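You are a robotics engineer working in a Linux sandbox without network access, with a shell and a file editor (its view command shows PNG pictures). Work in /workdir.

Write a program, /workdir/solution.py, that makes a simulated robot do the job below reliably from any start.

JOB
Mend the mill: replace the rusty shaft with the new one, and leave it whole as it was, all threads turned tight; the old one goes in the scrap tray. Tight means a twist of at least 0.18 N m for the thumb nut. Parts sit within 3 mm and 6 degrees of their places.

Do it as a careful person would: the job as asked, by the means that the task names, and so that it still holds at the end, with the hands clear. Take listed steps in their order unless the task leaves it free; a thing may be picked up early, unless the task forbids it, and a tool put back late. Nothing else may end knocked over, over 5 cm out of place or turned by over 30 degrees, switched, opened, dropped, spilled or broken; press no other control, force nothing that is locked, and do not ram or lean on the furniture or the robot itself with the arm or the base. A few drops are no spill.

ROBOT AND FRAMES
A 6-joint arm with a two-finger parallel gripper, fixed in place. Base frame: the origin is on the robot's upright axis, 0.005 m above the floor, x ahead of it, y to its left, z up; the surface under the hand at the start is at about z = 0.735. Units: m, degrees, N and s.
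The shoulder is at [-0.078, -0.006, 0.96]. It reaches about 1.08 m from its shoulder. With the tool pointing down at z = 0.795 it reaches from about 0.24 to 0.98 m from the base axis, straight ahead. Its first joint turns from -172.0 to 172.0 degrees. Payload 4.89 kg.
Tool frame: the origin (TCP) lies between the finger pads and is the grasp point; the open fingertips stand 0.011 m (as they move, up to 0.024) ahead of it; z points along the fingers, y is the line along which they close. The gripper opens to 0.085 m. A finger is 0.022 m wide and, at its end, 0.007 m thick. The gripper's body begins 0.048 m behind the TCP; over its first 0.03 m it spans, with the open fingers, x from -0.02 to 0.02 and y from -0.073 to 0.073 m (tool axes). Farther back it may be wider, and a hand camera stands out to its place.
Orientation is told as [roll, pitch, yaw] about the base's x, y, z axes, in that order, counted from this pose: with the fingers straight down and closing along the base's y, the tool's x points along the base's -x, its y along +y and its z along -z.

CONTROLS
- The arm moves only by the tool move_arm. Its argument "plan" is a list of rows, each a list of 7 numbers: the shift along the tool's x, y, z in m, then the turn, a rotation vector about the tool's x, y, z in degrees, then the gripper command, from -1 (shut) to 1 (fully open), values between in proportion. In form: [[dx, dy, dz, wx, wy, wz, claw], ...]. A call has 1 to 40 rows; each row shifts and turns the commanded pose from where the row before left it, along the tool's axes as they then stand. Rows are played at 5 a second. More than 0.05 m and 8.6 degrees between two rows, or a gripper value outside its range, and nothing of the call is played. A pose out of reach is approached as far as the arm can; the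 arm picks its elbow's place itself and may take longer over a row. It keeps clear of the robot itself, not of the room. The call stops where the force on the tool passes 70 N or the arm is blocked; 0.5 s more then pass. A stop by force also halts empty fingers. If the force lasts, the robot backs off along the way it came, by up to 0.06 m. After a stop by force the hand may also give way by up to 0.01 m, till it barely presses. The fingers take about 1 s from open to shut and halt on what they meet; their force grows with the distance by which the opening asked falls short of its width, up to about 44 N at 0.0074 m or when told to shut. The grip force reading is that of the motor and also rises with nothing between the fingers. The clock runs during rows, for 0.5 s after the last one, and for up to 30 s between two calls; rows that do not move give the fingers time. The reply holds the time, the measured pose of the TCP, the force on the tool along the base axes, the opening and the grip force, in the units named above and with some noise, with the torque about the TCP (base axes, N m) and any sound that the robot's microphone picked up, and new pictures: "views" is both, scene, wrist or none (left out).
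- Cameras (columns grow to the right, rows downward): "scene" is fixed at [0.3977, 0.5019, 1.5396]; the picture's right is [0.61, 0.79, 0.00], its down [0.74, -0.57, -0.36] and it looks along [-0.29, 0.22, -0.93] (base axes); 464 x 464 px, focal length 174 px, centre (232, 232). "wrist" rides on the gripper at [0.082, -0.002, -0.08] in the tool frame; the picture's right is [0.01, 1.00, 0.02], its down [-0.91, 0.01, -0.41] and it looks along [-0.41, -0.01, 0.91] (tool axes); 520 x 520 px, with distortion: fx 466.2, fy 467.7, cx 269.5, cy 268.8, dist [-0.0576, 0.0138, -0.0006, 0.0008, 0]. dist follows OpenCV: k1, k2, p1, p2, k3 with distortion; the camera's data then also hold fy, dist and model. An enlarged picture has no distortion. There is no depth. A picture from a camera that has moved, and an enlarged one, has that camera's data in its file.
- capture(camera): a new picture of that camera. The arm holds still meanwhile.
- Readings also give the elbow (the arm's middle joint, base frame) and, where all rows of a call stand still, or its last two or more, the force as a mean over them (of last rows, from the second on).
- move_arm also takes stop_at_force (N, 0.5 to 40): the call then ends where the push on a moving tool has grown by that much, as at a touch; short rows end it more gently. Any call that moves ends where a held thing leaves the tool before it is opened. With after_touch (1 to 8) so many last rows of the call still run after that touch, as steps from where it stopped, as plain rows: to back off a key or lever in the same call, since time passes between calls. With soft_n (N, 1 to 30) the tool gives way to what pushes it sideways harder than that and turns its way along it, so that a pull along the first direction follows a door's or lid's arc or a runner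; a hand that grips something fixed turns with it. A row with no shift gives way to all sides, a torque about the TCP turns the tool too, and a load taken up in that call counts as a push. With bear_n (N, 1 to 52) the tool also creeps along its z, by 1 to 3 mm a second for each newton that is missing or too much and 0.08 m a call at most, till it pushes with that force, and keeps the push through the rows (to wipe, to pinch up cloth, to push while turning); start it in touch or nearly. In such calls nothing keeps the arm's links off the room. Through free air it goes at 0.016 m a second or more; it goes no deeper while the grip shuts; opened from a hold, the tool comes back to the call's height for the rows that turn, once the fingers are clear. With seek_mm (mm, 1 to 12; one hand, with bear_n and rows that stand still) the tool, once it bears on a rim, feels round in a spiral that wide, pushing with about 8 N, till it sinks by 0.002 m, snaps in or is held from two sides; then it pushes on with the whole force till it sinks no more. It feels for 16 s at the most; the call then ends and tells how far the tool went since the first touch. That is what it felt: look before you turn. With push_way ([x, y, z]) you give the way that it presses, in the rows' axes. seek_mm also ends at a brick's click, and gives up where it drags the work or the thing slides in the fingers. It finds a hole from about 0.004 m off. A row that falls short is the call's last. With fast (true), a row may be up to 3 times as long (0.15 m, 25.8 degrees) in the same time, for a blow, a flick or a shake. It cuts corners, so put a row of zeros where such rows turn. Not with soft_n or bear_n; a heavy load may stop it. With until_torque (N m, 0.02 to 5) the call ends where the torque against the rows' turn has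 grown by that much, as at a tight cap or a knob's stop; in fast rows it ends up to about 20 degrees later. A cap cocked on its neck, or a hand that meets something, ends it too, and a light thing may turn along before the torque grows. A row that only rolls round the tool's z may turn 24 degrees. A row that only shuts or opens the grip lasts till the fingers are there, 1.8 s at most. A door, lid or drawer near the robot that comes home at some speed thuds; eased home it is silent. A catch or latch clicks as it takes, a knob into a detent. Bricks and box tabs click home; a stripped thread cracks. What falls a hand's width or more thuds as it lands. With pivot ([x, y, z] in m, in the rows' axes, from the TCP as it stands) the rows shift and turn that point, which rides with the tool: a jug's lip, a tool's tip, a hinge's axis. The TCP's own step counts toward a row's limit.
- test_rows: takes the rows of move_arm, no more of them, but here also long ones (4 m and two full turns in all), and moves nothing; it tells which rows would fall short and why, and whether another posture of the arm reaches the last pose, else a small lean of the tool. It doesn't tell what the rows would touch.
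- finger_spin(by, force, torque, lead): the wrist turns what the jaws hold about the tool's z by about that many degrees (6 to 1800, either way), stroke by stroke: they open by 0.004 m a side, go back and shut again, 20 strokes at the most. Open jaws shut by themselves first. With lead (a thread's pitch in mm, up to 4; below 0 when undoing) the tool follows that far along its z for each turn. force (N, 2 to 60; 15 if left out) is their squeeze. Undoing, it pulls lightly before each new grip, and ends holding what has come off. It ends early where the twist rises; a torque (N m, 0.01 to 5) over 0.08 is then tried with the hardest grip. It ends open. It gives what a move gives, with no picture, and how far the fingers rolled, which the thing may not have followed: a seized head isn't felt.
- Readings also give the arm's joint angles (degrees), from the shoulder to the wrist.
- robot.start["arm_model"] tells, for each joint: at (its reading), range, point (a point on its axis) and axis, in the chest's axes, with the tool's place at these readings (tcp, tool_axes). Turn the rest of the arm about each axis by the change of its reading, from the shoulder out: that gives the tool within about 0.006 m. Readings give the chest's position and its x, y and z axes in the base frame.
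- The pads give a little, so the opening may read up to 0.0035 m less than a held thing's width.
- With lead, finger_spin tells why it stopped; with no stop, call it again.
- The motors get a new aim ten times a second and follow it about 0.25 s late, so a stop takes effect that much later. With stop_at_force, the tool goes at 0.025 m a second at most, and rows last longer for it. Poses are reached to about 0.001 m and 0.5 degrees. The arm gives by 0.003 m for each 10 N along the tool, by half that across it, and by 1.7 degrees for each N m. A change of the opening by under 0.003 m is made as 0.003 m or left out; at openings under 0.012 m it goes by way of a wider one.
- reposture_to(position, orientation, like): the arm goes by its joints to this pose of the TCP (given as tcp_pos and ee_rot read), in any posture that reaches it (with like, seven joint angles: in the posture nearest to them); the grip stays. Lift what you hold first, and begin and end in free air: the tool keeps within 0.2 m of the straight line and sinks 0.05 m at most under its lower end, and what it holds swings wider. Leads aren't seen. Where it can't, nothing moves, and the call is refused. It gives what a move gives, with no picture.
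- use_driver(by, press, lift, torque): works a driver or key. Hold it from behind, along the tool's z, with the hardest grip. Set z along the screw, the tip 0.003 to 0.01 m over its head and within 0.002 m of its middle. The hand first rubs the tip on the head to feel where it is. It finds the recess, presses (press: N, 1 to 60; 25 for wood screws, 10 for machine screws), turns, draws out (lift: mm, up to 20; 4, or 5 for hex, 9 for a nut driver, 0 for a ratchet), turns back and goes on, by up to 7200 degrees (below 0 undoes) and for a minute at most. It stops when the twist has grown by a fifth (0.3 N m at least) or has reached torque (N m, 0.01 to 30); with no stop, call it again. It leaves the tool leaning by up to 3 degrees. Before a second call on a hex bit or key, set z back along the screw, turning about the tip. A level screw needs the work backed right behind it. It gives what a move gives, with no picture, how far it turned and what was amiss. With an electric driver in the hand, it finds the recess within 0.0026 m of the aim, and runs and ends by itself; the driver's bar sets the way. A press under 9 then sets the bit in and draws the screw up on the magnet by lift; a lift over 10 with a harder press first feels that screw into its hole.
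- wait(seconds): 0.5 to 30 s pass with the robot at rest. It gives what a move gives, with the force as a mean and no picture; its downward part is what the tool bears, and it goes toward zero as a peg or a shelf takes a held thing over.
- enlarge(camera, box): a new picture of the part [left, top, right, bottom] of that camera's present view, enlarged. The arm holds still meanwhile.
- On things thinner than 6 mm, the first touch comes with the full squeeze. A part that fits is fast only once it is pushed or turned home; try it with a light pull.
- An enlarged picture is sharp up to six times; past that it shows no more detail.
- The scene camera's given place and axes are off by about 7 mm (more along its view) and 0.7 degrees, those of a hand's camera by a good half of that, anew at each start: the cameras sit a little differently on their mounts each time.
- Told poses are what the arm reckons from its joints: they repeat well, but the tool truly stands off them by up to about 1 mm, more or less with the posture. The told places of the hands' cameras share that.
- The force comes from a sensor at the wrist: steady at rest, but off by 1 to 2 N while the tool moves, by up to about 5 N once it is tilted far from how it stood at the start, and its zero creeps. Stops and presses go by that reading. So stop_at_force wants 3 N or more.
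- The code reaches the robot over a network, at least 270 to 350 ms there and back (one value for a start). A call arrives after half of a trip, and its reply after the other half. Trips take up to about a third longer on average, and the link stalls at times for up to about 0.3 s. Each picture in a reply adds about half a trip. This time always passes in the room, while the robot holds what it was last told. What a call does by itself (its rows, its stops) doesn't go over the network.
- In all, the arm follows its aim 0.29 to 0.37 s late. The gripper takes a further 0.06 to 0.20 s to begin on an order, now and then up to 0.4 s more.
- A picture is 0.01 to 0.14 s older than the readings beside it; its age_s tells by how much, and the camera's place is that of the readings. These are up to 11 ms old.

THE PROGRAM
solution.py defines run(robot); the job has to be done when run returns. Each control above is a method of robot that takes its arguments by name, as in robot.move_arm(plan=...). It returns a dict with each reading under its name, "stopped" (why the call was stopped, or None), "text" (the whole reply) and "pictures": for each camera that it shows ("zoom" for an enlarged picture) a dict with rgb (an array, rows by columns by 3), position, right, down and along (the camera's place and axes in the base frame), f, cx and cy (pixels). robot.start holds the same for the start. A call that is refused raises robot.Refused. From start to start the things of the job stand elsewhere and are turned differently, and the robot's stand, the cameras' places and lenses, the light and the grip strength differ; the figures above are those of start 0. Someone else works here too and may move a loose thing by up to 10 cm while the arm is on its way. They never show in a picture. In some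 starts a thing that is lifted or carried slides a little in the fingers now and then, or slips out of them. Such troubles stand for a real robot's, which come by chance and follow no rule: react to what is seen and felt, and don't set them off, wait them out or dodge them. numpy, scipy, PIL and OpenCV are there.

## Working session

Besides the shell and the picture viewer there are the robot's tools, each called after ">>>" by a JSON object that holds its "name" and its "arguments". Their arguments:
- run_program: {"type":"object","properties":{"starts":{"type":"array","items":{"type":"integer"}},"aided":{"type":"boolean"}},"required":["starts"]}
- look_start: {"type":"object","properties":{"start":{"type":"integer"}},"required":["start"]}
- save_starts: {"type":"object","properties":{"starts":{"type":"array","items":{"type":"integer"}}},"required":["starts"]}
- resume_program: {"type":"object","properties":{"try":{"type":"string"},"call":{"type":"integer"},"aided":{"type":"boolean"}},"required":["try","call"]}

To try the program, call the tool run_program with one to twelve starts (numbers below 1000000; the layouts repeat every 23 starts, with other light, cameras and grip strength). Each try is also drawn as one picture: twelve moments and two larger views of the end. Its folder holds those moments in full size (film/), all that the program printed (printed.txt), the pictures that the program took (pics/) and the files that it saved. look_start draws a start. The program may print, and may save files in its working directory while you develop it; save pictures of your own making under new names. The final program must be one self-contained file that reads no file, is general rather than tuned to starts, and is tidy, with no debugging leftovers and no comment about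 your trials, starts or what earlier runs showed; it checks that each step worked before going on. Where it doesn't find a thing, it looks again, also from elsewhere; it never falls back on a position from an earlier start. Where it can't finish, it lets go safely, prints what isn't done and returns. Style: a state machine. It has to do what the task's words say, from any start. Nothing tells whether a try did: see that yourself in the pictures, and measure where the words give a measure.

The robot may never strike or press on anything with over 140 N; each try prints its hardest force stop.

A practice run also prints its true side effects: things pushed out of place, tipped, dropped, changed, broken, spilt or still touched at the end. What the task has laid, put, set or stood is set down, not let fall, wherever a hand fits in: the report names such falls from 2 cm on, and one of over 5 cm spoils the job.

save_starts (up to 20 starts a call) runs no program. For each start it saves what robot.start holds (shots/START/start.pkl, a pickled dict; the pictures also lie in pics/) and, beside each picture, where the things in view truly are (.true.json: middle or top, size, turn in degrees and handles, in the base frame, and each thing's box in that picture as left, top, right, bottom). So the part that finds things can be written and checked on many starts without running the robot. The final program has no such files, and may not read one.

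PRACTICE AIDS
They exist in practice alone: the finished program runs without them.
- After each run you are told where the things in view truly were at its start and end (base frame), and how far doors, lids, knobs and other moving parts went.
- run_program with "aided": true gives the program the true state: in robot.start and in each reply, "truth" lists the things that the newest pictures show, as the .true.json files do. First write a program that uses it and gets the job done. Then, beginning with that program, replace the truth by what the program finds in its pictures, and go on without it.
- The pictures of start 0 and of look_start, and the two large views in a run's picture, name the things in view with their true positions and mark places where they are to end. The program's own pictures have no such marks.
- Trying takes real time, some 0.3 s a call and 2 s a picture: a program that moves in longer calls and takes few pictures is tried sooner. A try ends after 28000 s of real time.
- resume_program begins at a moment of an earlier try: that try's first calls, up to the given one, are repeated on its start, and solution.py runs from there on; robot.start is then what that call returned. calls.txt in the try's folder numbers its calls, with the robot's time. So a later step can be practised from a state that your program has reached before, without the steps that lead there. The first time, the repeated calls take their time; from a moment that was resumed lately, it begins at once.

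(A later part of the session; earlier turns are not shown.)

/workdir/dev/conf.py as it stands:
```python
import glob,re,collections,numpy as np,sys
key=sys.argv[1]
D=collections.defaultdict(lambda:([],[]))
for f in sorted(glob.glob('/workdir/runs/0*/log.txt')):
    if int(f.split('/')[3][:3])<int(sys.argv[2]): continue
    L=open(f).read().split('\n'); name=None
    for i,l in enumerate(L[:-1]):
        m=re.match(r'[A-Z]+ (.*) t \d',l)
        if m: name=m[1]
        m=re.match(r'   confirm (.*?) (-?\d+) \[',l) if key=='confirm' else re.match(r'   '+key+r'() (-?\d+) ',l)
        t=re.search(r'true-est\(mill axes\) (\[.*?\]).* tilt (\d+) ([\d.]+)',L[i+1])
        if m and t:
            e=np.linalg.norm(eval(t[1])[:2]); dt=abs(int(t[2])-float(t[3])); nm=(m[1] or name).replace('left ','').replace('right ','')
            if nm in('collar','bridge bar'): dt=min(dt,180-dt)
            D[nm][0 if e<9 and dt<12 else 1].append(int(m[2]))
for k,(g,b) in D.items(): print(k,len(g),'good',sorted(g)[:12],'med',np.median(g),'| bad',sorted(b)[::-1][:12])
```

>>> {"name": "run_program", "arguments": {"starts": [104,105,106,107,108,109,110,111,117,119,123,126]}}

```text
start 104: the program ran to its end; ended at 1367 s after 421 calls; force stops 0; side effects: none; picture: runs/030_start104/film.png
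truly, at the start (base frame, m): ring burr middle [0.541, 0.692, 0.823], turned -51.0 degrees; brass hopper middle [0.541, 0.692, 0.85], turned -51.0 degrees; bridge bar middle [0.541, 0.692, 0.878], turned -51.0 degrees; mill crank middle [0.565, 0.662, 0.923], turned -51.0 degrees; thumb nut middle [0.506, 0.736, 0.89], turned 28.0 degrees; thumb nut middle [0.576, 0.649, 0.89], turned -38.0 degrees; scrap tray top [0.739, 0.405, 0.741], turned -43.0 degrees; grounds box middle [0.53, 0.684, 0.772], turned -51.0 degrees
truly, at the end (base frame, m): new shaft middle [0.541, 0.692, 0.859], turned 129.0 degrees; ring burr middle [0.541, 0.692, 0.823], turned -51.0 degrees; brass hopper middle [0.541, 0.692, 0.85], turned -51.0 degrees; bridge bar middle [0.541, 0.692, 0.878], turned -51.0 degrees; spacer collar middle [0.541, 0.692, 0.892], turned -52.0 degrees; mill crank middle [0.565, 0.662, 0.923], turned -51.0 degrees; thumb nut middle [0.506, 0.736, 0.889], turned 100.0 degrees; thumb nut middle [0.576, 0.649, 0.889], turned -136.0 degrees; rusty shaft middle [0.739, 0.405, 0.753], turned -133.0 degrees; scrap tray top [0.739, 0.405, 0.741], turned -43.0 degrees; scrap tray middle [0.739, 0.405, 0.754], turned -43.0 degrees; wooden block middle [0.744, 0.628, 0.772], turned 45.0 degrees
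seat: the part left the fingers
The mill is mended and the rusty shaft lies in the scrap tray.

start 105: the program ran to its end; ended at 1281 s after 390 calls; force stops 0; side effects: none; picture: runs/030_start105/film.png
truly, at the start (base frame, m): new shaft middle [0.367, 0.702, 0.8], turned 6.0 degrees; ring burr middle [0.309, 0.636, 0.826], turned -44.0 degrees; brass hopper middle [0.309, 0.636, 0.852], turned -44.0 degrees; bridge bar middle [0.309, 0.636, 0.879], turned -44.0 degrees; spacer collar middle [0.309, 0.635, 0.893], turned -44.0 degrees; mill crank middle [0.336, 0.61, 0.921], turned -44.0 degrees; thumb nut middle [0.271, 0.673, 0.89], turned 103.0 degrees; thumb nut middle [0.347, 0.599, 0.891], turned 166.0 degrees; rusty shaft middle [0.309, 0.635, 0.86], turned -44.0 degrees; scrap tray top [0.517, 0.392, 0.747], turned -34.0 degrees
truly, at the end (base frame, m): new shaft middle [0.309, 0.635, 0.86], turned 45.0 degrees; ring burr middle [0.309, 0.636, 0.826], turned -45.0 degrees; brass hopper middle [0.309, 0.636, 0.852], turned -43.0 degrees; bridge bar middle [0.309, 0.636, 0.879], turned -44.0 degrees; spacer collar middle [0.309, 0.635, 0.892], turned -44.0 degrees; mill crank middle [0.335, 0.61, 0.921], turned -45.0 degrees; thumb nut middle [0.271, 0.673, 0.889], turned 103.0 degrees; thumb nut middle [0.347, 0.599, 0.889], turned -175.0 degrees; rusty shaft middle [0.517, 0.391, 0.76], turned -125.0 degrees; scrap tray top [0.517, 0.392, 0.747], turned -34.0 degrees; scrap tray middle [0.517, 0.392, 0.76], turned -34.0 degrees; wooden block middle [0.464, 0.565, 0.758], turned -31.0 degrees
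The mill is mended and the rusty shaft lies in the scrap tray.

start 106: the program ran to its end; ended at 1195 s after 357 calls; force stops 0; side effects: none; picture: runs/030_start106/film.png
truly, at the start (base frame, m): new shaft middle [0.593, 0.546, 0.803], turned -161.0 degrees; ring burr middle [0.462, 0.582, 0.828], turned -50.0 degrees; brass hopper middle [0.462, 0.582, 0.854], turned -50.0 degrees; bridge bar middle [0.462, 0.582, 0.881], turned -50.0 degrees; spacer collar middle [0.463, 0.581, 0.895], turned -50.0 degrees; mill crank middle [0.486, 0.553, 0.924], turned -50.0 degrees; thumb nut middle [0.428, 0.622, 0.892], turned -50.0 degrees; thumb nut middle [0.496, 0.541, 0.893], turned -101.0 degrees; rusty shaft middle [0.463, 0.581, 0.862], turned -50.0 degrees; scrap tray top [0.624, 0.31, 0.75], turned -46.0 degrees; grounds box middle [0.452, 0.573, 0.779], turned -50.0 degrees; wooden block middle [0.653, 0.449, 0.779], turned -37.0 degrees; scrap tray middle [0.624, 0.31, 0.764], turned -46.0 degrees
truly, at the end (base frame, m): new shaft middle [0.463, 0.582, 0.862], turned -141.0 degrees; ring burr middle [0.462, 0.582, 0.828], turned -50.0 degrees; brass hopper middle [0.462, 0.582, 0.854], turned -50.0 degrees; bridge bar middle [0.463, 0.582, 0.881], turned -51.0 degrees; spacer collar middle [0.463, 0.582, 0.894], turned -48.0 degrees; mill crank middle [0.486, 0.554, 0.924], turned -51.0 degrees; thumb nut middle [0.428, 0.622, 0.891], turned -169.0 degrees; thumb nut middle [0.496, 0.541, 0.892], turned -131.0 degrees; rusty shaft middle [0.624, 0.31, 0.762], turned -136.0 degrees; scrap tray top [0.624, 0.31, 0.75], turned -46.0 degrees; scrap tray middle [0.624, 0.31, 0.764], turned -46.0 degrees; wooden block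 middle [0.653, 0.449, 0.779], turned -37.0 degrees
The mill is mended and the rusty shaft lies in the scrap tray.

start 107: the program ran to its end; ended at 1189 s after 360 calls; force stops 0; side effects: none; picture: runs/030_start107/film.png
truly, at the start (base frame, m): new shaft middle [0.626, 0.661, 0.806], turned -23.0 degrees; ring burr middle [0.449, 0.701, 0.833], turned -42.0 degrees; brass hopper middle [0.449, 0.701, 0.859], turned -42.0 degrees; bridge bar middle [0.449, 0.701, 0.886], turned -42.0 degrees; mill crank middle [0.476, 0.676, 0.93], turned -42.0 degrees; thumb nut middle [0.489, 0.664, 0.899], turned 59.0 degrees; rusty shaft middle [0.449, 0.701, 0.868], turned -42.0 degrees; scrap tray top [0.655, 0.421, 0.752], turned -30.0 degrees
truly, at the end (base frame, m): new shaft middle [0.449, 0.701, 0.867], turned -42.0 degrees; ring burr middle [0.449, 0.701, 0.833], turned -40.0 degrees; brass hopper middle [0.449, 0.701, 0.859], turned -43.0 degrees; bridge bar middle [0.449, 0.701, 0.886], turned -42.0 degrees; spacer collar middle [0.449, 0.7, 0.9], turned -43.0 degrees; mill crank middle [0.476, 0.676, 0.93], turned -42.0 degrees; thumb nut middle [0.409, 0.737, 0.897], turned -87.0 degrees; thumb nut middle [0.489, 0.664, 0.897], turned 70.0 degrees; rusty shaft middle [0.653, 0.421, 0.764], turned -121.0 degrees; scrap tray top [0.655, 0.421, 0.752], turned -30.0 degrees; scrap tray middle [0.655, 0.421, 0.765], turned -30.0 degrees; wooden block middle [0.712, 0.611, 0.763], turned 3.0 degrees
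The mill is mended and the rusty shaft lies in the scrap tray.

start 108: the program ran to its end; ended at 1268 s after 373 calls; force stops 0; side effects: none; picture: runs/030_start108/film.png
truly, at the start (base frame, m): new shaft middle [0.6, 0.604, 0.804], turned -128.0 degrees; ring burr middle [0.421, 0.584, 0.83], turned -45.0 degrees; brass hopper middle [0.421, 0.584, 0.857], turned -45.0 degrees; bridge bar middle [0.421, 0.584, 0.884], turned -45.0 degrees; spacer collar middle [0.421, 0.583, 0.898], turned -45.0 degrees; mill crank middle [0.448, 0.557, 0.927], turned -45.0 degrees; thumb nut middle [0.382, 0.622, 0.896], turned 75.0 degrees; thumb nut middle [0.459, 0.546, 0.896], turned 178.0 degrees; rusty shaft middle [0.421, 0.583, 0.865], turned -45.0 degrees; scrap tray top [0.633, 0.301, 0.75], turned -65.0 degrees; grounds box middle [0.411, 0.574, 0.78], turned -45.0 degrees
truly, at the end (base frame, m): new shaft middle [0.421, 0.584, 0.865], turned -135.0 degrees; ring burr middle [0.421, 0.584, 0.83], turned -45.0 degrees; brass hopper middle [0.421, 0.584, 0.857], turned -45.0 degrees; bridge bar middle [0.421, 0.584, 0.884], turned -45.0 degrees; spacer collar middle [0.421, 0.584, 0.897], turned -46.0 degrees; mill crank middle [0.448, 0.558, 0.927], turned -45.0 degrees; thumb nut middle [0.382, 0.622, 0.894], turned -107.0 degrees; thumb nut middle [0.459, 0.546, 0.894], turned 64.0 degrees; rusty shaft middle [0.63, 0.3, 0.762], turned 25.0 degrees; scrap tray top [0.633, 0.301, 0.75], turned -65.0 degrees; scrap tray middle [0.633, 0.301, 0.763], turned -65.0 degrees; wooden block middle [0.553, 0.441, 0.761], turned -31.0 degrees
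The mill is mended and the rusty shaft lies in the scrap tray.

start 109: the program ran to its end; ended at 1273 s after 390 calls; force stops 0; side effects: none; picture: runs/030_start109/film.png
truly, at the start (base frame, m): new shaft middle [0.664, 0.62, 0.804], turned 113.0 degrees; brass hopper middle [0.423, 0.711, 0.856], turned -48.0 degrees; bridge bar middle [0.423, 0.711, 0.883], turned -48.0 degrees; mill crank middle [0.448, 0.684, 0.926], turned -48.0 degrees; scrap tray top [0.629, 0.426, 0.751], turned -32.0 degrees; scrap tray middle [0.629, 0.426, 0.766], turned -32.0 degrees
truly, at the end (base frame, m): new shaft middle [0.424, 0.711, 0.864], turned 131.0 degrees; ring burr middle [0.424, 0.711, 0.83], turned -49.0 degrees; brass hopper middle [0.423, 0.712, 0.856], turned -47.0 degrees; bridge bar middle [0.424, 0.711, 0.883], turned -49.0 degrees; spacer collar middle [0.424, 0.711, 0.896], turned -49.0 degrees; mill crank middle [0.448, 0.684, 0.926], turned -49.0 degrees; thumb nut middle [0.388, 0.751, 0.893], turned -81.0 degrees; thumb nut middle [0.459, 0.671, 0.893], turned -119.0 degrees; rusty shaft middle [0.629, 0.426, 0.764], turned -122.0 degrees; scrap tray top [0.629, 0.426, 0.751], turned -32.0 degrees; scrap tray middle [0.629, 0.426, 0.766], turned -32.0 degrees; wooden block middle [0.547, 0.618, 0.762], turned -58.0 degrees
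The mill is mended and the rusty shaft lies in the scrap tray.

start 110: the program ran to its end; ended at 1363 s after 414 calls; force stops 0; side effects: none; picture: runs/030_start110/film.png
truly, at the start (base frame, m): new shaft middle [0.503, 0.53, 0.802], turned 70.0 degrees; ring burr middle [0.369, 0.575, 0.829], turned -46.0 degrees; brass hopper middle [0.369, 0.575, 0.855], turned -46.0 degrees; bridge bar middle [0.369, 0.575, 0.882], turned -46.0 degrees; spacer collar middle [0.369, 0.575, 0.896], turned -46.0 degrees; mill crank middle [0.395, 0.548, 0.926], turned -46.0 degrees; thumb nut middle [0.332, 0.614, 0.893], turned -46.0 degrees; thumb nut middle [0.407, 0.536, 0.894], turned 123.0 degrees; rusty shaft middle [0.369, 0.575, 0.863], turned -46.0 degrees; scrap tray top [0.58, 0.32, 0.749], turned -65.0 degrees; grounds box middle [0.36, 0.566, 0.778], turned -46.0 degrees
truly, at the end (base frame, m): new shaft middle [0.369, 0.575, 0.863], turned 44.0 degrees; ring burr middle [0.369, 0.575, 0.829], turned -46.0 degrees; brass hopper middle [0.369, 0.575, 0.855], turned -46.0 degrees; bridge bar middle [0.369, 0.575, 0.882], turned -46.0 degrees; spacer collar middle [0.368, 0.575, 0.896], turned -44.0 degrees; mill crank middle [0.394, 0.548, 0.926], turned -46.0 degrees; thumb nut middle [0.332, 0.614, 0.893], turned 175.0 degrees; thumb nut middle [0.407, 0.536, 0.893], turned 93.0 degrees; rusty shaft middle [0.578, 0.319, 0.761], turned 25.0 degrees; scrap tray top [0.58, 0.32, 0.749], turned -65.0 degrees; scrap tray middle [0.58, 0.32, 0.763], turned -65.0 degrees; wooden block middle [0.572, 0.476, 0.759], turned -58.0 degrees
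The mill is mended and the rusty shaft lies in the scrap tray.

start 111: the program ran to its end; ended at 1234 s after 370 calls; force stops 0; side effects: none; picture: runs/030_start111/film.png
truly, at the start (base frame, m): new shaft middle [0.395, 0.848, 0.802], turned 29.0 degrees; ring burr middle [0.344, 0.743, 0.828], turned -43.0 degrees; brass hopper middle [0.344, 0.743, 0.854], turned -43.0 degrees; bridge bar middle [0.345, 0.743, 0.88], turned -43.0 degrees; mill crank middle [0.372, 0.718, 0.922], turned -43.0 degrees; thumb nut middle [0.306, 0.779, 0.891], turned -41.0 degrees; scrap tray top [0.547, 0.487, 0.75], turned -46.0 degrees
truly, at the end (base frame, m): new shaft middle [0.345, 0.742, 0.862], turned 47.0 degrees; ring burr middle [0.345, 0.742, 0.828], turned -43.0 degrees; brass hopper middle [0.345, 0.743, 0.854], turned -43.0 degrees; bridge bar middle [0.345, 0.743, 0.88], turned -43.0 degrees; spacer collar middle [0.345, 0.742, 0.893], turned -41.0 degrees; mill crank middle [0.372, 0.718, 0.922], turned -43.0 degrees; thumb nut middle [0.306, 0.779, 0.891], turned -180.0 degrees; thumb nut middle [0.383, 0.707, 0.891], turned 134.0 degrees; rusty shaft middle [0.548, 0.485, 0.762], turned -135.0 degrees; scrap tray top [0.547, 0.487, 0.75], turned -46.0 degrees; scrap tray middle [0.547, 0.487, 0.763], turned -46.0 degrees; wooden block middle [0.516, 0.689, 0.76], turned -3.0 degrees
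The mill is mended and the rusty shaft lies in the scrap tray.

start 117: the program ran to its end; ended at 1272 s after 367 calls; force stops 0; side effects: none; picture: runs/030_start117/film.png
truly, at the start (base frame, m): new shaft middle [0.435, 0.634, 0.805], turned -66.0 degrees; ring burr middle [0.339, 0.707, 0.831], turned -44.0 degrees; brass hopper middle [0.339, 0.707, 0.858], turned -44.0 degrees; bridge bar middle [0.339, 0.707, 0.885], turned -44.0 degrees; mill crank middle [0.366, 0.681, 0.928], turned -44.0 degrees; thumb nut middle [0.301, 0.745, 0.896], turned -44.0 degrees; rusty shaft middle [0.339, 0.707, 0.866], turned -44.0 degrees; scrap tray top [0.561, 0.429, 0.751], turned -43.0 degrees; scrap tray middle [0.561, 0.429, 0.766], turned -43.0 degrees
truly, at the end (base frame, m): new shaft middle [0.339, 0.707, 0.866], turned -133.0 degrees; ring burr middle [0.339, 0.707, 0.831], turned -44.0 degrees; brass hopper middle [0.339, 0.708, 0.858], turned -44.0 degrees; bridge bar middle [0.339, 0.707, 0.885], turned -45.0 degrees; spacer collar middle [0.34, 0.706, 0.899], turned -45.0 degrees; mill crank middle [0.367, 0.681, 0.928], turned -43.0 degrees; thumb nut middle [0.301, 0.745, 0.896], turned -65.0 degrees; thumb nut middle [0.378, 0.669, 0.896], turned -2.0 degrees; rusty shaft middle [0.56, 0.429, 0.764], turned -133.0 degrees; scrap tray top [0.561, 0.429, 0.751], turned -43.0 degrees; scrap tray middle [0.561, 0.429, 0.766], turned -43.0 degrees; wooden block middle [0.565, 0.646, 0.762], turned -29.0 degrees
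The mill is mended and the rusty shaft lies in the scrap tray.

start 119: the program ran to its end; ended at 1335 s after 410 calls; force stops 0; side effects: none; picture: runs/030_start119/film.png
truly, at the start (base frame, m): new shaft middle [0.442, 0.497, 0.805], turned 130.0 degrees; ring burr middle [0.451, 0.616, 0.832], turned -49.0 degrees; brass hopper middle [0.451, 0.616, 0.859], turned -49.0 degrees; bridge bar middle [0.451, 0.616, 0.886], turned -49.0 degrees; spacer collar middle [0.452, 0.616, 0.9], turned -49.0 degrees; mill crank middle [0.476, 0.587, 0.93], turned -49.0 degrees; thumb nut middle [0.415, 0.658, 0.897], turned -49.0 degrees; thumb nut middle [0.487, 0.574, 0.898], turned 64.0 degrees; rusty shaft middle [0.452, 0.616, 0.867], turned -49.0 degrees; scrap tray top [0.612, 0.347, 0.75], turned -31.0 degrees; grounds box middle [0.441, 0.607, 0.781], turned -49.0 degrees
truly, at the end (base frame, m): new shaft middle [0.452, 0.616, 0.867], turned 131.0 degrees; ring burr middle [0.451, 0.616, 0.832], turned -49.0 degrees; brass hopper middle [0.451, 0.616, 0.859], turned -50.0 degrees; bridge bar middle [0.451, 0.617, 0.886], turned -50.0 degrees; spacer collar middle [0.452, 0.616, 0.9], turned -48.0 degrees; mill crank middle [0.477, 0.588, 0.93], turned -49.0 degrees; thumb nut middle [0.415, 0.658, 0.897], turned 136.0 degrees; thumb nut middle [0.487, 0.574, 0.897], turned -11.0 degrees; rusty shaft middle [0.612, 0.347, 0.763], turned -121.0 degrees; scrap tray top [0.612, 0.347, 0.75], turned -31.0 degrees; scrap tray middle [0.612, 0.347, 0.764], turned -31.0 degrees; wooden block middle [0.681, 0.476, 0.761], turned -26.0 degrees; grounds box middle [0.441, 0.607, 0.781], turned -49.0 degrees
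The mill is mended and the rusty shaft lies in the scrap tray.

start 123: the program ran to its end; ended at 1287 s after 395 calls; force stops 0; side effects: none; picture: runs/030_start123/film.png
truly, at the start (base frame, m): new shaft middle [0.369, 0.56, 0.793], turned 52.0 degrees; ring burr middle [0.381, 0.741, 0.82], turned -42.0 degrees; brass hopper middle [0.381, 0.741, 0.848], turned -42.0 degrees; bridge bar middle [0.381, 0.74, 0.876], turned -42.0 degrees; mill crank middle [0.41, 0.714, 0.922], turned -42.0 degrees; thumb nut middle [0.423, 0.703, 0.889], turned 57.0 degrees; rusty shaft middle [0.381, 0.74, 0.857], turned -42.0 degrees; scrap tray top [0.584, 0.474, 0.737], turned -50.0 degrees; wooden block middle [0.446, 0.585, 0.748], turned -43.0 degrees; grounds box middle [0.371, 0.73, 0.768], turned -42.0 degrees
truly, at the end (base frame, m): new shaft middle [0.381, 0.74, 0.857], turned 49.0 degrees; ring burr middle [0.38, 0.74, 0.82], turned -42.0 degrees; brass hopper middle [0.38, 0.74, 0.848], turned -42.0 degrees; bridge bar middle [0.381, 0.74, 0.876], turned -42.0 degrees; spacer collar middle [0.381, 0.74, 0.891], turned -41.0 degrees; mill crank middle [0.41, 0.715, 0.922], turned -41.0 degrees; thumb nut middle [0.338, 0.778, 0.888], turned 60.0 degrees; thumb nut middle [0.423, 0.703, 0.888], turned 36.0 degrees; rusty shaft middle [0.584, 0.474, 0.75], turned 40.0 degrees; scrap tray top [0.584, 0.474, 0.737], turned -50.0 degrees; scrap tray middle [0.584, 0.474, 0.752], turned -50.0 degrees; wooden block middle [0.446, 0.585, 0.748], turned -43.0 degrees
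seat: the part left the fingers
The mill is mended and the rusty shaft lies in the scrap tray.

start 126: the program ran to its end; ended at 1237 s after 362 calls; force stops 0; side effects: none; picture: runs/030_start126/film.png
truly, at the start (base frame, m): new shaft middle [0.38, 0.747, 0.8], turned -108.0 degrees; brass hopper middle [0.376, 0.621, 0.852], turned -51.0 degrees; bridge bar middle [0.376, 0.621, 0.879], turned -51.0 degrees; mill crank middle [0.399, 0.591, 0.923], turned -51.0 degrees; thumb nut middle [0.342, 0.663, 0.891], turned 35.0 degrees; scrap tray top [0.53, 0.342, 0.746], turned -41.0 degrees; scrap tray middle [0.53, 0.342, 0.76], turned -41.0 degrees
truly, at the end (base frame, m): new shaft middle [0.377, 0.62, 0.86], turned -143.0 degrees; ring burr middle [0.376, 0.621, 0.826], turned -54.0 degrees; brass hopper middle [0.376, 0.621, 0.852], turned -51.0 degrees; bridge bar middle [0.377, 0.621, 0.879], turned -51.0 degrees; spacer collar middle [0.377, 0.62, 0.893], turned -52.0 degrees; mill crank middle [0.399, 0.591, 0.922], turned -53.0 degrees; thumb nut middle [0.342, 0.663, 0.89], turned -46.0 degrees; thumb nut middle [0.409, 0.579, 0.89], turned 137.0 degrees; rusty shaft middle [0.529, 0.343, 0.758], turned -131.0 degrees; scrap tray top [0.53, 0.342, 0.746], turned -41.0 degrees; scrap tray middle [0.53, 0.342, 0.76], turned -41.0 degrees; wooden block middle [0.511, 0.539, 0.756], turned -59.0 degrees
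The mill is mended and the rusty shaft lies in the scrap tray.
```

```bash
cd /workdir; cat dev/sum.sh; dev/sum.sh 030 | cut -c1-220; echo; grep -h "SOUND" runs/030_*/log.txt | awk '{print $3,$4}' | sort | uniq -c; for r in runs/030_*; do echo $r $(grep "   spin" $r/log.txt | awk '{printf "%s%s ", $2, ($0~/torque asked/?"T":"-")}'); done
```

```text
#!/bin/sh
# sum.sh RUNPREFIX: notable log lines
for d in /workdir/runs/$1*; do echo "== $(basename $d)"; awk '/^[A-Z]/{st=$0} /TROUBLE|CAUGHT|SLID|FALLEN|SOUND|stop:|search/{ if (st!=last) {print "  [" st "]"; last=st}; print }' $d/log.txt | grep -v 'wooden block' | sed '1,2d' | cut -c1-${2:-150}; done
== 030_start104
  [SEAT right nut t 820.5 call 254]
   stop: stopped in row 4: the held thing left the tool; the commanded pose is now the measured one [0.5466, 0.5024, 0.8266] [0.3, 0.7, 0.8]
!! TROUBLE Trouble('the part left the fingers')
  [LOCATE right nut t 825.2 call 257]
   search right nut (0, 0, 0) 174 [0.5209 0.5099 0.7369]
  [PARK right nut t 859.8 call 267]
   grip 55 gain 26 px 6.5 [-2.1 -0.2 5.2] [-0.7 14.0 0.8] w 0.0248 SLID
  [TIGHTEN right nut t 1026 call 317]
   stop: stopped in row 5: the torque grew by the amount asked; the commanded pose is now the measu [0.5756, 0.6491, 0.9105] [1.0, 1.6, 0.2]
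== 030_start105
  [PARK hopper t 406.1 call 123]
   grip 105 gain 129 px 17.7 [-0.2 4.4 7.1] [-5.0 0.3 0.0] w 0.004 SLID
  [SEAT new shaft t 548 call 165]
   grip 58 gain 26 px 4.3 [0.6 -0.3 3.3] [0.4 0.7 -0.2] w 0.0108 SLID
  [TIGHTEN right nut t 928.5 call 283]
   stop: stopped in row 4: the torque grew by the amount asked; the commanded pose is now the measu [0.3473, 0.5986, 0.9111] [0.1, 1.4, 0.5]
== 030_start106
  [TIGHTEN right nut t 908 call 274]
   stop: stopped in row 6: the torque grew by the amount asked; the commanded pose is now the measu [0.428, 0.6227, 0.9124] [-0.7, 0.0, 0.2]
== 030_start107
  [LIFT ring burr t 419.8 call 127]
   grip 60 gain 85 px 6.1 [2.0 -0.5 -0.0] [0.1 -1.1 -0.1] w 0.0513 SLID
  [SCRAP rusty shaft t 472.7 call 144]
   grip 67 gain 16 px 5 [-2.2 0.7 3.3] [-0.1 -6.2 0.2] w 0.011 SLID
  [SEAT hopper t 624.4 call 190]
   grip 104 gain 166 px 12.1 [0.2 -2.5 5.6] [2.8 0.2 0.0] w 0.0034 SLID
  [TIGHTEN right nut t 907 call 278]
   stop: stopped in row 5: the torque grew by the amount asked; the commanded pose is now the measu [0.4091, 0.7382, 0.9199] [0.1, -1.1, -1.2]
== 030_start108
  [SEAT hopper t 654 call 193]
   grip 97 gain 148 px 13.4 [-0.2 2.3 6.0] [-2.8 -0.1 0.0] w 0.0035 SLID
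  [TIGHTEN right nut t 947.9 call 279]
   stop: stopped in row 6: the torque grew by the amount asked; the commanded pose is now the measu [0.3834, 0.6218, 0.9167] [0.2, 0.1, 0.6]
== 030_start109
  [SEAT left nut t 752.1 call 230]
   CAUGHT 8.9
   stop: stopped in row 3: it sank and bears again, or is held from two sides; the commanded pose i [0.3881, 0.7506, 0.9211] [0.0, 0.7, 1.5]
  [SEAT right nut t 862.4 call 263]
   CAUGHT 9.7
   stop: stopped in row 3: it sank and bears again, or is held from two sides; the commanded pose i [0.4586, 0.6709, 0.9209] [-0.7, 0.5, 0.9]
  [TIGHTEN right nut t 943.9 call 288]
   stop: stopped in row 6: the torque grew by the amount asked; the commanded pose is now the measu [0.3877, 0.7509, 0.9156] [-0.7, -0.7, 1.2]
== 030_start110
  [LOCATE bridge bar t 705.4 call 218]
   search bridge bar (0, 0, 0) 301 [0.1526 0.4465 0.7447]
  [TIGHTEN right nut t 994 call 304]
   stop: stopped in row 4: the torque grew by the amount asked; the commanded pose is now the measu [0.3314, 0.6137, 0.9147] [-0.6, 0.3, -0.1]
  [SEAT crank t 1285 call 394]
   CAUGHT 13
== 030_start111
  [TIGHTEN right nut t 922 call 276]
   stop: stopped in row 5: the torque grew by the amount asked; the commanded pose is now the measu [0.3054, 0.7789, 0.9121] [-0.1, 2.0, -0.4]
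== 030_start117
  [LOCATE hopper t 611.9 call 179]
   search hopper (0, 0, 0) 482 [0.1703 0.8771 0.7472]
  [SEAT right nut t 880.6 call 259]
   CAUGHT 9.2
  [TIGHTEN right nut t 981 call 285]
   stop: stopped in row 6: the torque grew by the amount asked; the commanded pose is now the measu [0.378, 0.6693, 0.9177] [-0.2, -0.3, 0.7]
== 030_start119
  [LIFT crank t 67.5 call 11]
   grip 56 gain 70 px 40 [-1.0 -0.3 7.8] [0.2 6.4 0.1] w 0.0211 SLID
  [LOCATE ring burr t 584.4 call 179]
   search ring burr (0, 0, 0) 309 [0.1971 0.6062 0.7461]
  [SEAT hopper t 673.1 call 205]
   grip 111 gain 136 px 17.5 [-0.1 4.0 8.3] [-4.9 -0.3 -0.0] w 0.0035 SLID
  [TIGHTEN right nut t 952.1 call 293]
   stop: stopped in row 6: the torque grew by the amount asked; the commanded pose is now the measu [0.4153, 0.6577, 0.9184] [1.3, -0.6, 0.1]
== 030_start123
  [SEAT hopper t 611.5 call 186]
   grip 96 gain 151 px 12.8 [0.0 1.8 5.3] [-2.6 0.1 -0.0] w 0.0036 SLID
  [SEAT bridge bar t 667 call 204]
   stop: stopped in row 8: the held thing left the tool; the commanded pose is now the measured one [0.2727, 0.6533, 0.8656] [-0.8, 0.0, 0.2]
!! TROUBLE Trouble('the part left the fingers')
  [LOCATE bridge bar t 672.5 call 207]
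   search bridge bar (0, 0, 0) 274 [0.2478 0.6280 0.7328]
  [TIGHTEN right nut t 998.5 call 307]
   stop: stopped in row 5: the torque grew by the amount asked; the commanded pose is now the measu [0.4224, 0.703, 0.9093] [-0.8, -0.2, 0.2]
  [SEAT crank t 1222 call 374]
   CAUGHT 15.3
   stop: stopped in row 3: it sank and bears again, or is held from two sides; the commanded pose i [0.3801, 0.7416, 0.9268] [0.5, 0.5, -0.2]
== 030_start126
  [PARK hopper t 360.4 call 108]
   grip 111 gain 19 px 6.5 [-0.2 1.2 3.4] [-1.4 0.1 -0.0] w 0.0035 SLID
  [PARK ring burr t 405.7 call 121]
   grip 105 gain 106 px 6.7 [2.1 -0.1 0.2] [-0.2 -1.0 0.1] w 0.0513 SLID
  [TIGHTEN right nut t 887.1 call 265]
   stop: stopped in row 6: the torque grew by the amount asked; the commanded pose is now the measu [0.4098, 0.5791, 0.9125] [-1.5, -1.0, 0.4]
  [LOCATE crank t 1116 call 330]
   search crank (0, 0, 0) 227 [0.2096 0.5321 0.7421]

runs/030_start104 36T 27T 1T 0T
runs/030_start105 100- 0T 0T 1T 16T
runs/030_start106 61T 26T 0T 27T
runs/030_start107 30T 0T 9T 21T
runs/030_start108 51T 7T 0T 7T
runs/030_start109 37T 9T 9T 9T
runs/030_start110 100- 9T 26T 9T 9T
runs/030_start111 8T 29T 20T 8T
runs/030_start117 19T 39T 0T 9T
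runs/030_start119 100- 0T 100- 0T 12T 1T 0T
runs/030_start123 61T 9T 20T 1T
runs/030_start126 100- 8T 37T 8T 7T
```

```bash
cd /workdir && for k in confirm seen grip; do python3 dev/conf.py $k 030 2>&1 | cut -c1-200 | head -14; done; grep -h "   mill 0\|   square\|   pressed" runs/030_*/log.txt | awk '{a[$1]=a[$1]" "($1=="pressed"?$3:$2)} END{for(k in a)print k,a[k]}'; grep -h "   sits" runs/030_*/log.txt | sed 's/   sits //; s/ \[.*//' | awk '{n=$1; s=$(NF-1); m=$NF; if(!(n in lo)||s<lo[n])lo[n]=s; if(m>hi[n])hi[n]=m} END{for(n in lo)print n,"min score",lo[n],"max misfit",hi[n]}'
```

```text
square  0.84 0.89 0.86 0.86 0.81 0.86 0.82 0.85 0.86 0.8 0.83 0.71 0.87 0.9 0.9 0.84 0.84 0.87 0.8 0.88 0.88 0.85 0.9 0.9 0.89 0.88 0.82 0.88 0.84 0.86 0.84 0.81 0.88 0.82 0.86 0.79 0.91 0.88 0.92 0.92
pressed  0.3 -0.6 -0.1 -0.1 -0.2 -0.3 0.3 0.1 -0.1 0.4 -0 -0.3
mill  0.77 0.77 0.76 0.72 0.78 0.72 0.76 0.74 0.75 0.8 0.7 0.79
left min score 118 max misfit 0.59
hopper min score 110 max misfit 0.43
new min score 41 max misfit 0.5
right min score 91 max misfit 0.58
ring min score 60 max misfit 0.33
crank min score 64 max misfit 1.35
bridge min score 86 max misfit 0.38
collar min score 44 max misfit 0.44
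```

```bash
cd /workdir && grep -H "sits crank" runs/030_*/log.txt | cut -c10-150; echo; awk '/LOCATE crank t 1[0-9][0-9][0-9]/{f=1} f' runs/030_start110/log.txt | cut -c1-170; grep -c square runs/030_*/log.txt
```

```text
start104/log.txt:   sits crank 86 1.35 [2.3 -0.4 2.3] [-0.5 -2.3 -0.6]
start104/log.txt:   sits crank 173 0.3 [0.3 0.0 -0.6] [0.9 -0.7 -0.0]
start104/log.txt:   sits crank 273 0.35 [0.7 -0.2 -0.4] [-0.4 -0.6 -0.2]
start105/log.txt:   sits crank 77 0.62 [-0.0 0.4 -0.7] [2.5 -1.2 -0.0]
start105/log.txt:   sits crank 288 0.22 [0.2 -0.0 -0.5] [-0.0 -0.8 -0.6]
start106/log.txt:   sits crank 89 0.35 [0.3 0.8 -0.0] [0.1 -1.0 -0.9]
start106/log.txt:   sits crank 286 0.31 [0.0 0.7 -0.3] [-0.3 -0.6 -0.9]
start107/log.txt:   sits crank 101 0.29 [-0.4 -0.6 0.1] [-0.7 -0.2 0.4]
start107/log.txt:   sits crank 292 0.25 [0.2 -0.2 -0.5] [-0.4 -0.8 0.3]
start108/log.txt:   sits crank 73 0.32 [0.2 0.3 -0.6] [-0.3 -0.2 0.6]
start108/log.txt:   sits crank 287 0.3 [0.5 0.4 -0.3] [-0.2 -0.2 0.2]
start109/log.txt:   sits crank 70 0.42 [1.0 0.2 -0.3] [-0.8 -1.2 -1.3]
start109/log.txt:   sits crank 291 0.47 [0.9 0.4 -0.6] [-0.4 -0.8 -0.9]
start110/log.txt:   sits crank 80 0.66 [0.1 -1.6 -0.3] [-0.8 -0.8 -0.3]
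start110/log.txt:   sits crank 298 0.58 [0.1 -1.4 -0.2] [-0.5 -0.6 -0.1]
start111/log.txt:   sits crank 85 0.53 [1.0 0.8 0.1] [2.2 -0.8 0.5]
start111/log.txt:   sits crank 291 0.49 [1.0 0.2 -0.5] [-0.4 -0.4 -0.5]
start117/log.txt:   sits crank 131 0.89 [-0.7 0.1 2.0] [0.2 1.5 1.1]
start117/log.txt:   sits crank 277 0.38 [0.6 -0.6 -0.2] [-0.0 -0.3 1.6]
start119/log.txt:   sits crank 97 0.61 [-0.0 1.3 -0.7] [1.0 -0.5 0.5]
start119/log.txt:   sits crank 276 0.32 [-0.1 0.7 -0.3] [-0.8 -0.7 -0.1]
start123/log.txt:   sits crank 64 0.31 [0.2 0.4 -0.5] [-1.3 -0.4 -0.5]
start123/log.txt:   sits crank 282 0.31 [0.6 0.3 -0.4] [-0.3 -0.4 -0.2]
start126/log.txt:   sits crank 92 0.57 [0.7 0.8 -0.6] [2.5 -0.2 -1.0]
start126/log.txt:   sits crank 305 0.5 [0.9 0.5 -0.6] [-0.4 -0.3 -1.9]

LOCATE crank t 1248 call 382
   confirm crank 225 [0.2685 0.4668 0.7447] 0 dark False
   square 0.85 [0.2 0.5 -0.7] 10.46
GRASP crank t 1268 call 388
   plan 2.11 ((0, 0, 2.8), 21.6, 36, 180, 0, 0.0, -0.0, 0.0, 0.0) rel yaw 68
   seen 104 103 [0.2 0.0 0.0] [-0.0 0.0 0.1]
LIFT crank t 1280 call 391
   gripped 0.0208 [0.0 -0.0 -0.0]
   grip 98 gain -1 px 1.4 [-0.2 0.1 -0.4] [0.2 -0.1 -0.0] w 0.0208 
SEAT crank t 1285 call 394
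   grip 81 gain -2 px 2.7 [0.1 -0.4 0.2] [0.4 -0.2 -0.1] w 0.0208 
   grip 78 gain -5 px 1.5 [-0.3 -0.3 0.0] [0.5 -0.3 -0.2] w 0.0208 
   CAUGHT 13
   seek [-0.0028, -0.0005, 0.0001] 1316
   down -0.9
   sits crank 80 0.66 [0.1 -1.6 -0.3] [-0.8 -0.8 -0.3]
CHOOSE crank t 1324 call 404
PRESS crank t 1324 call 404
   trim [-0.3 -1.2 -0.4] [-0.2 -0.1 -0.1]
   pressed True 0.3
CHOOSE crank t 1333 call 408
INSPECT crank t 1333 call 408
   sits hopper 330 0.34 [0.3 -0.8 0.1] [0.1 0.0 -0.0]
   sits bridge bar 150 0.28 [-0.1 -0.5 0.5] [1.2 -0.2 -0.5]
   sits left nut 152 0.41 [0.1 0.5 -0.8] [1.5 0.2 -0.0]
   sits right nut 102 0.39 [0.2 -0.1 -0.5] [1.7 0.6 -0.0]
   sits collar 75 0.39 [-0.1 -0.7 0.0] [1.4 1.1 -0.0]
   sits crank 298 0.58 [0.1 -1.4 -0.2] [-0.5 -0.6 -0.1]
   tray still there 91 [-0.1 0.1 0.1]
   confirm rusty shaft 136 [0.6029 0.2669 0.7676] 97 dark False
WITHDRAW crank t 1358 call 413
runs/030_start104/log.txt:3
runs/030_start105/log.txt:3
runs/030_start106/log.txt:3
runs/030_start107/log.txt:3
runs/030_start108/log.txt:3
runs/030_start109/log.txt:3
runs/030_start110/log.txt:4
runs/030_start111/log.txt:3
runs/030_start117/log.txt:3
runs/030_start119/log.txt:3
runs/030_start123/log.txt:5
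runs/030_start126/log.txt:4
```

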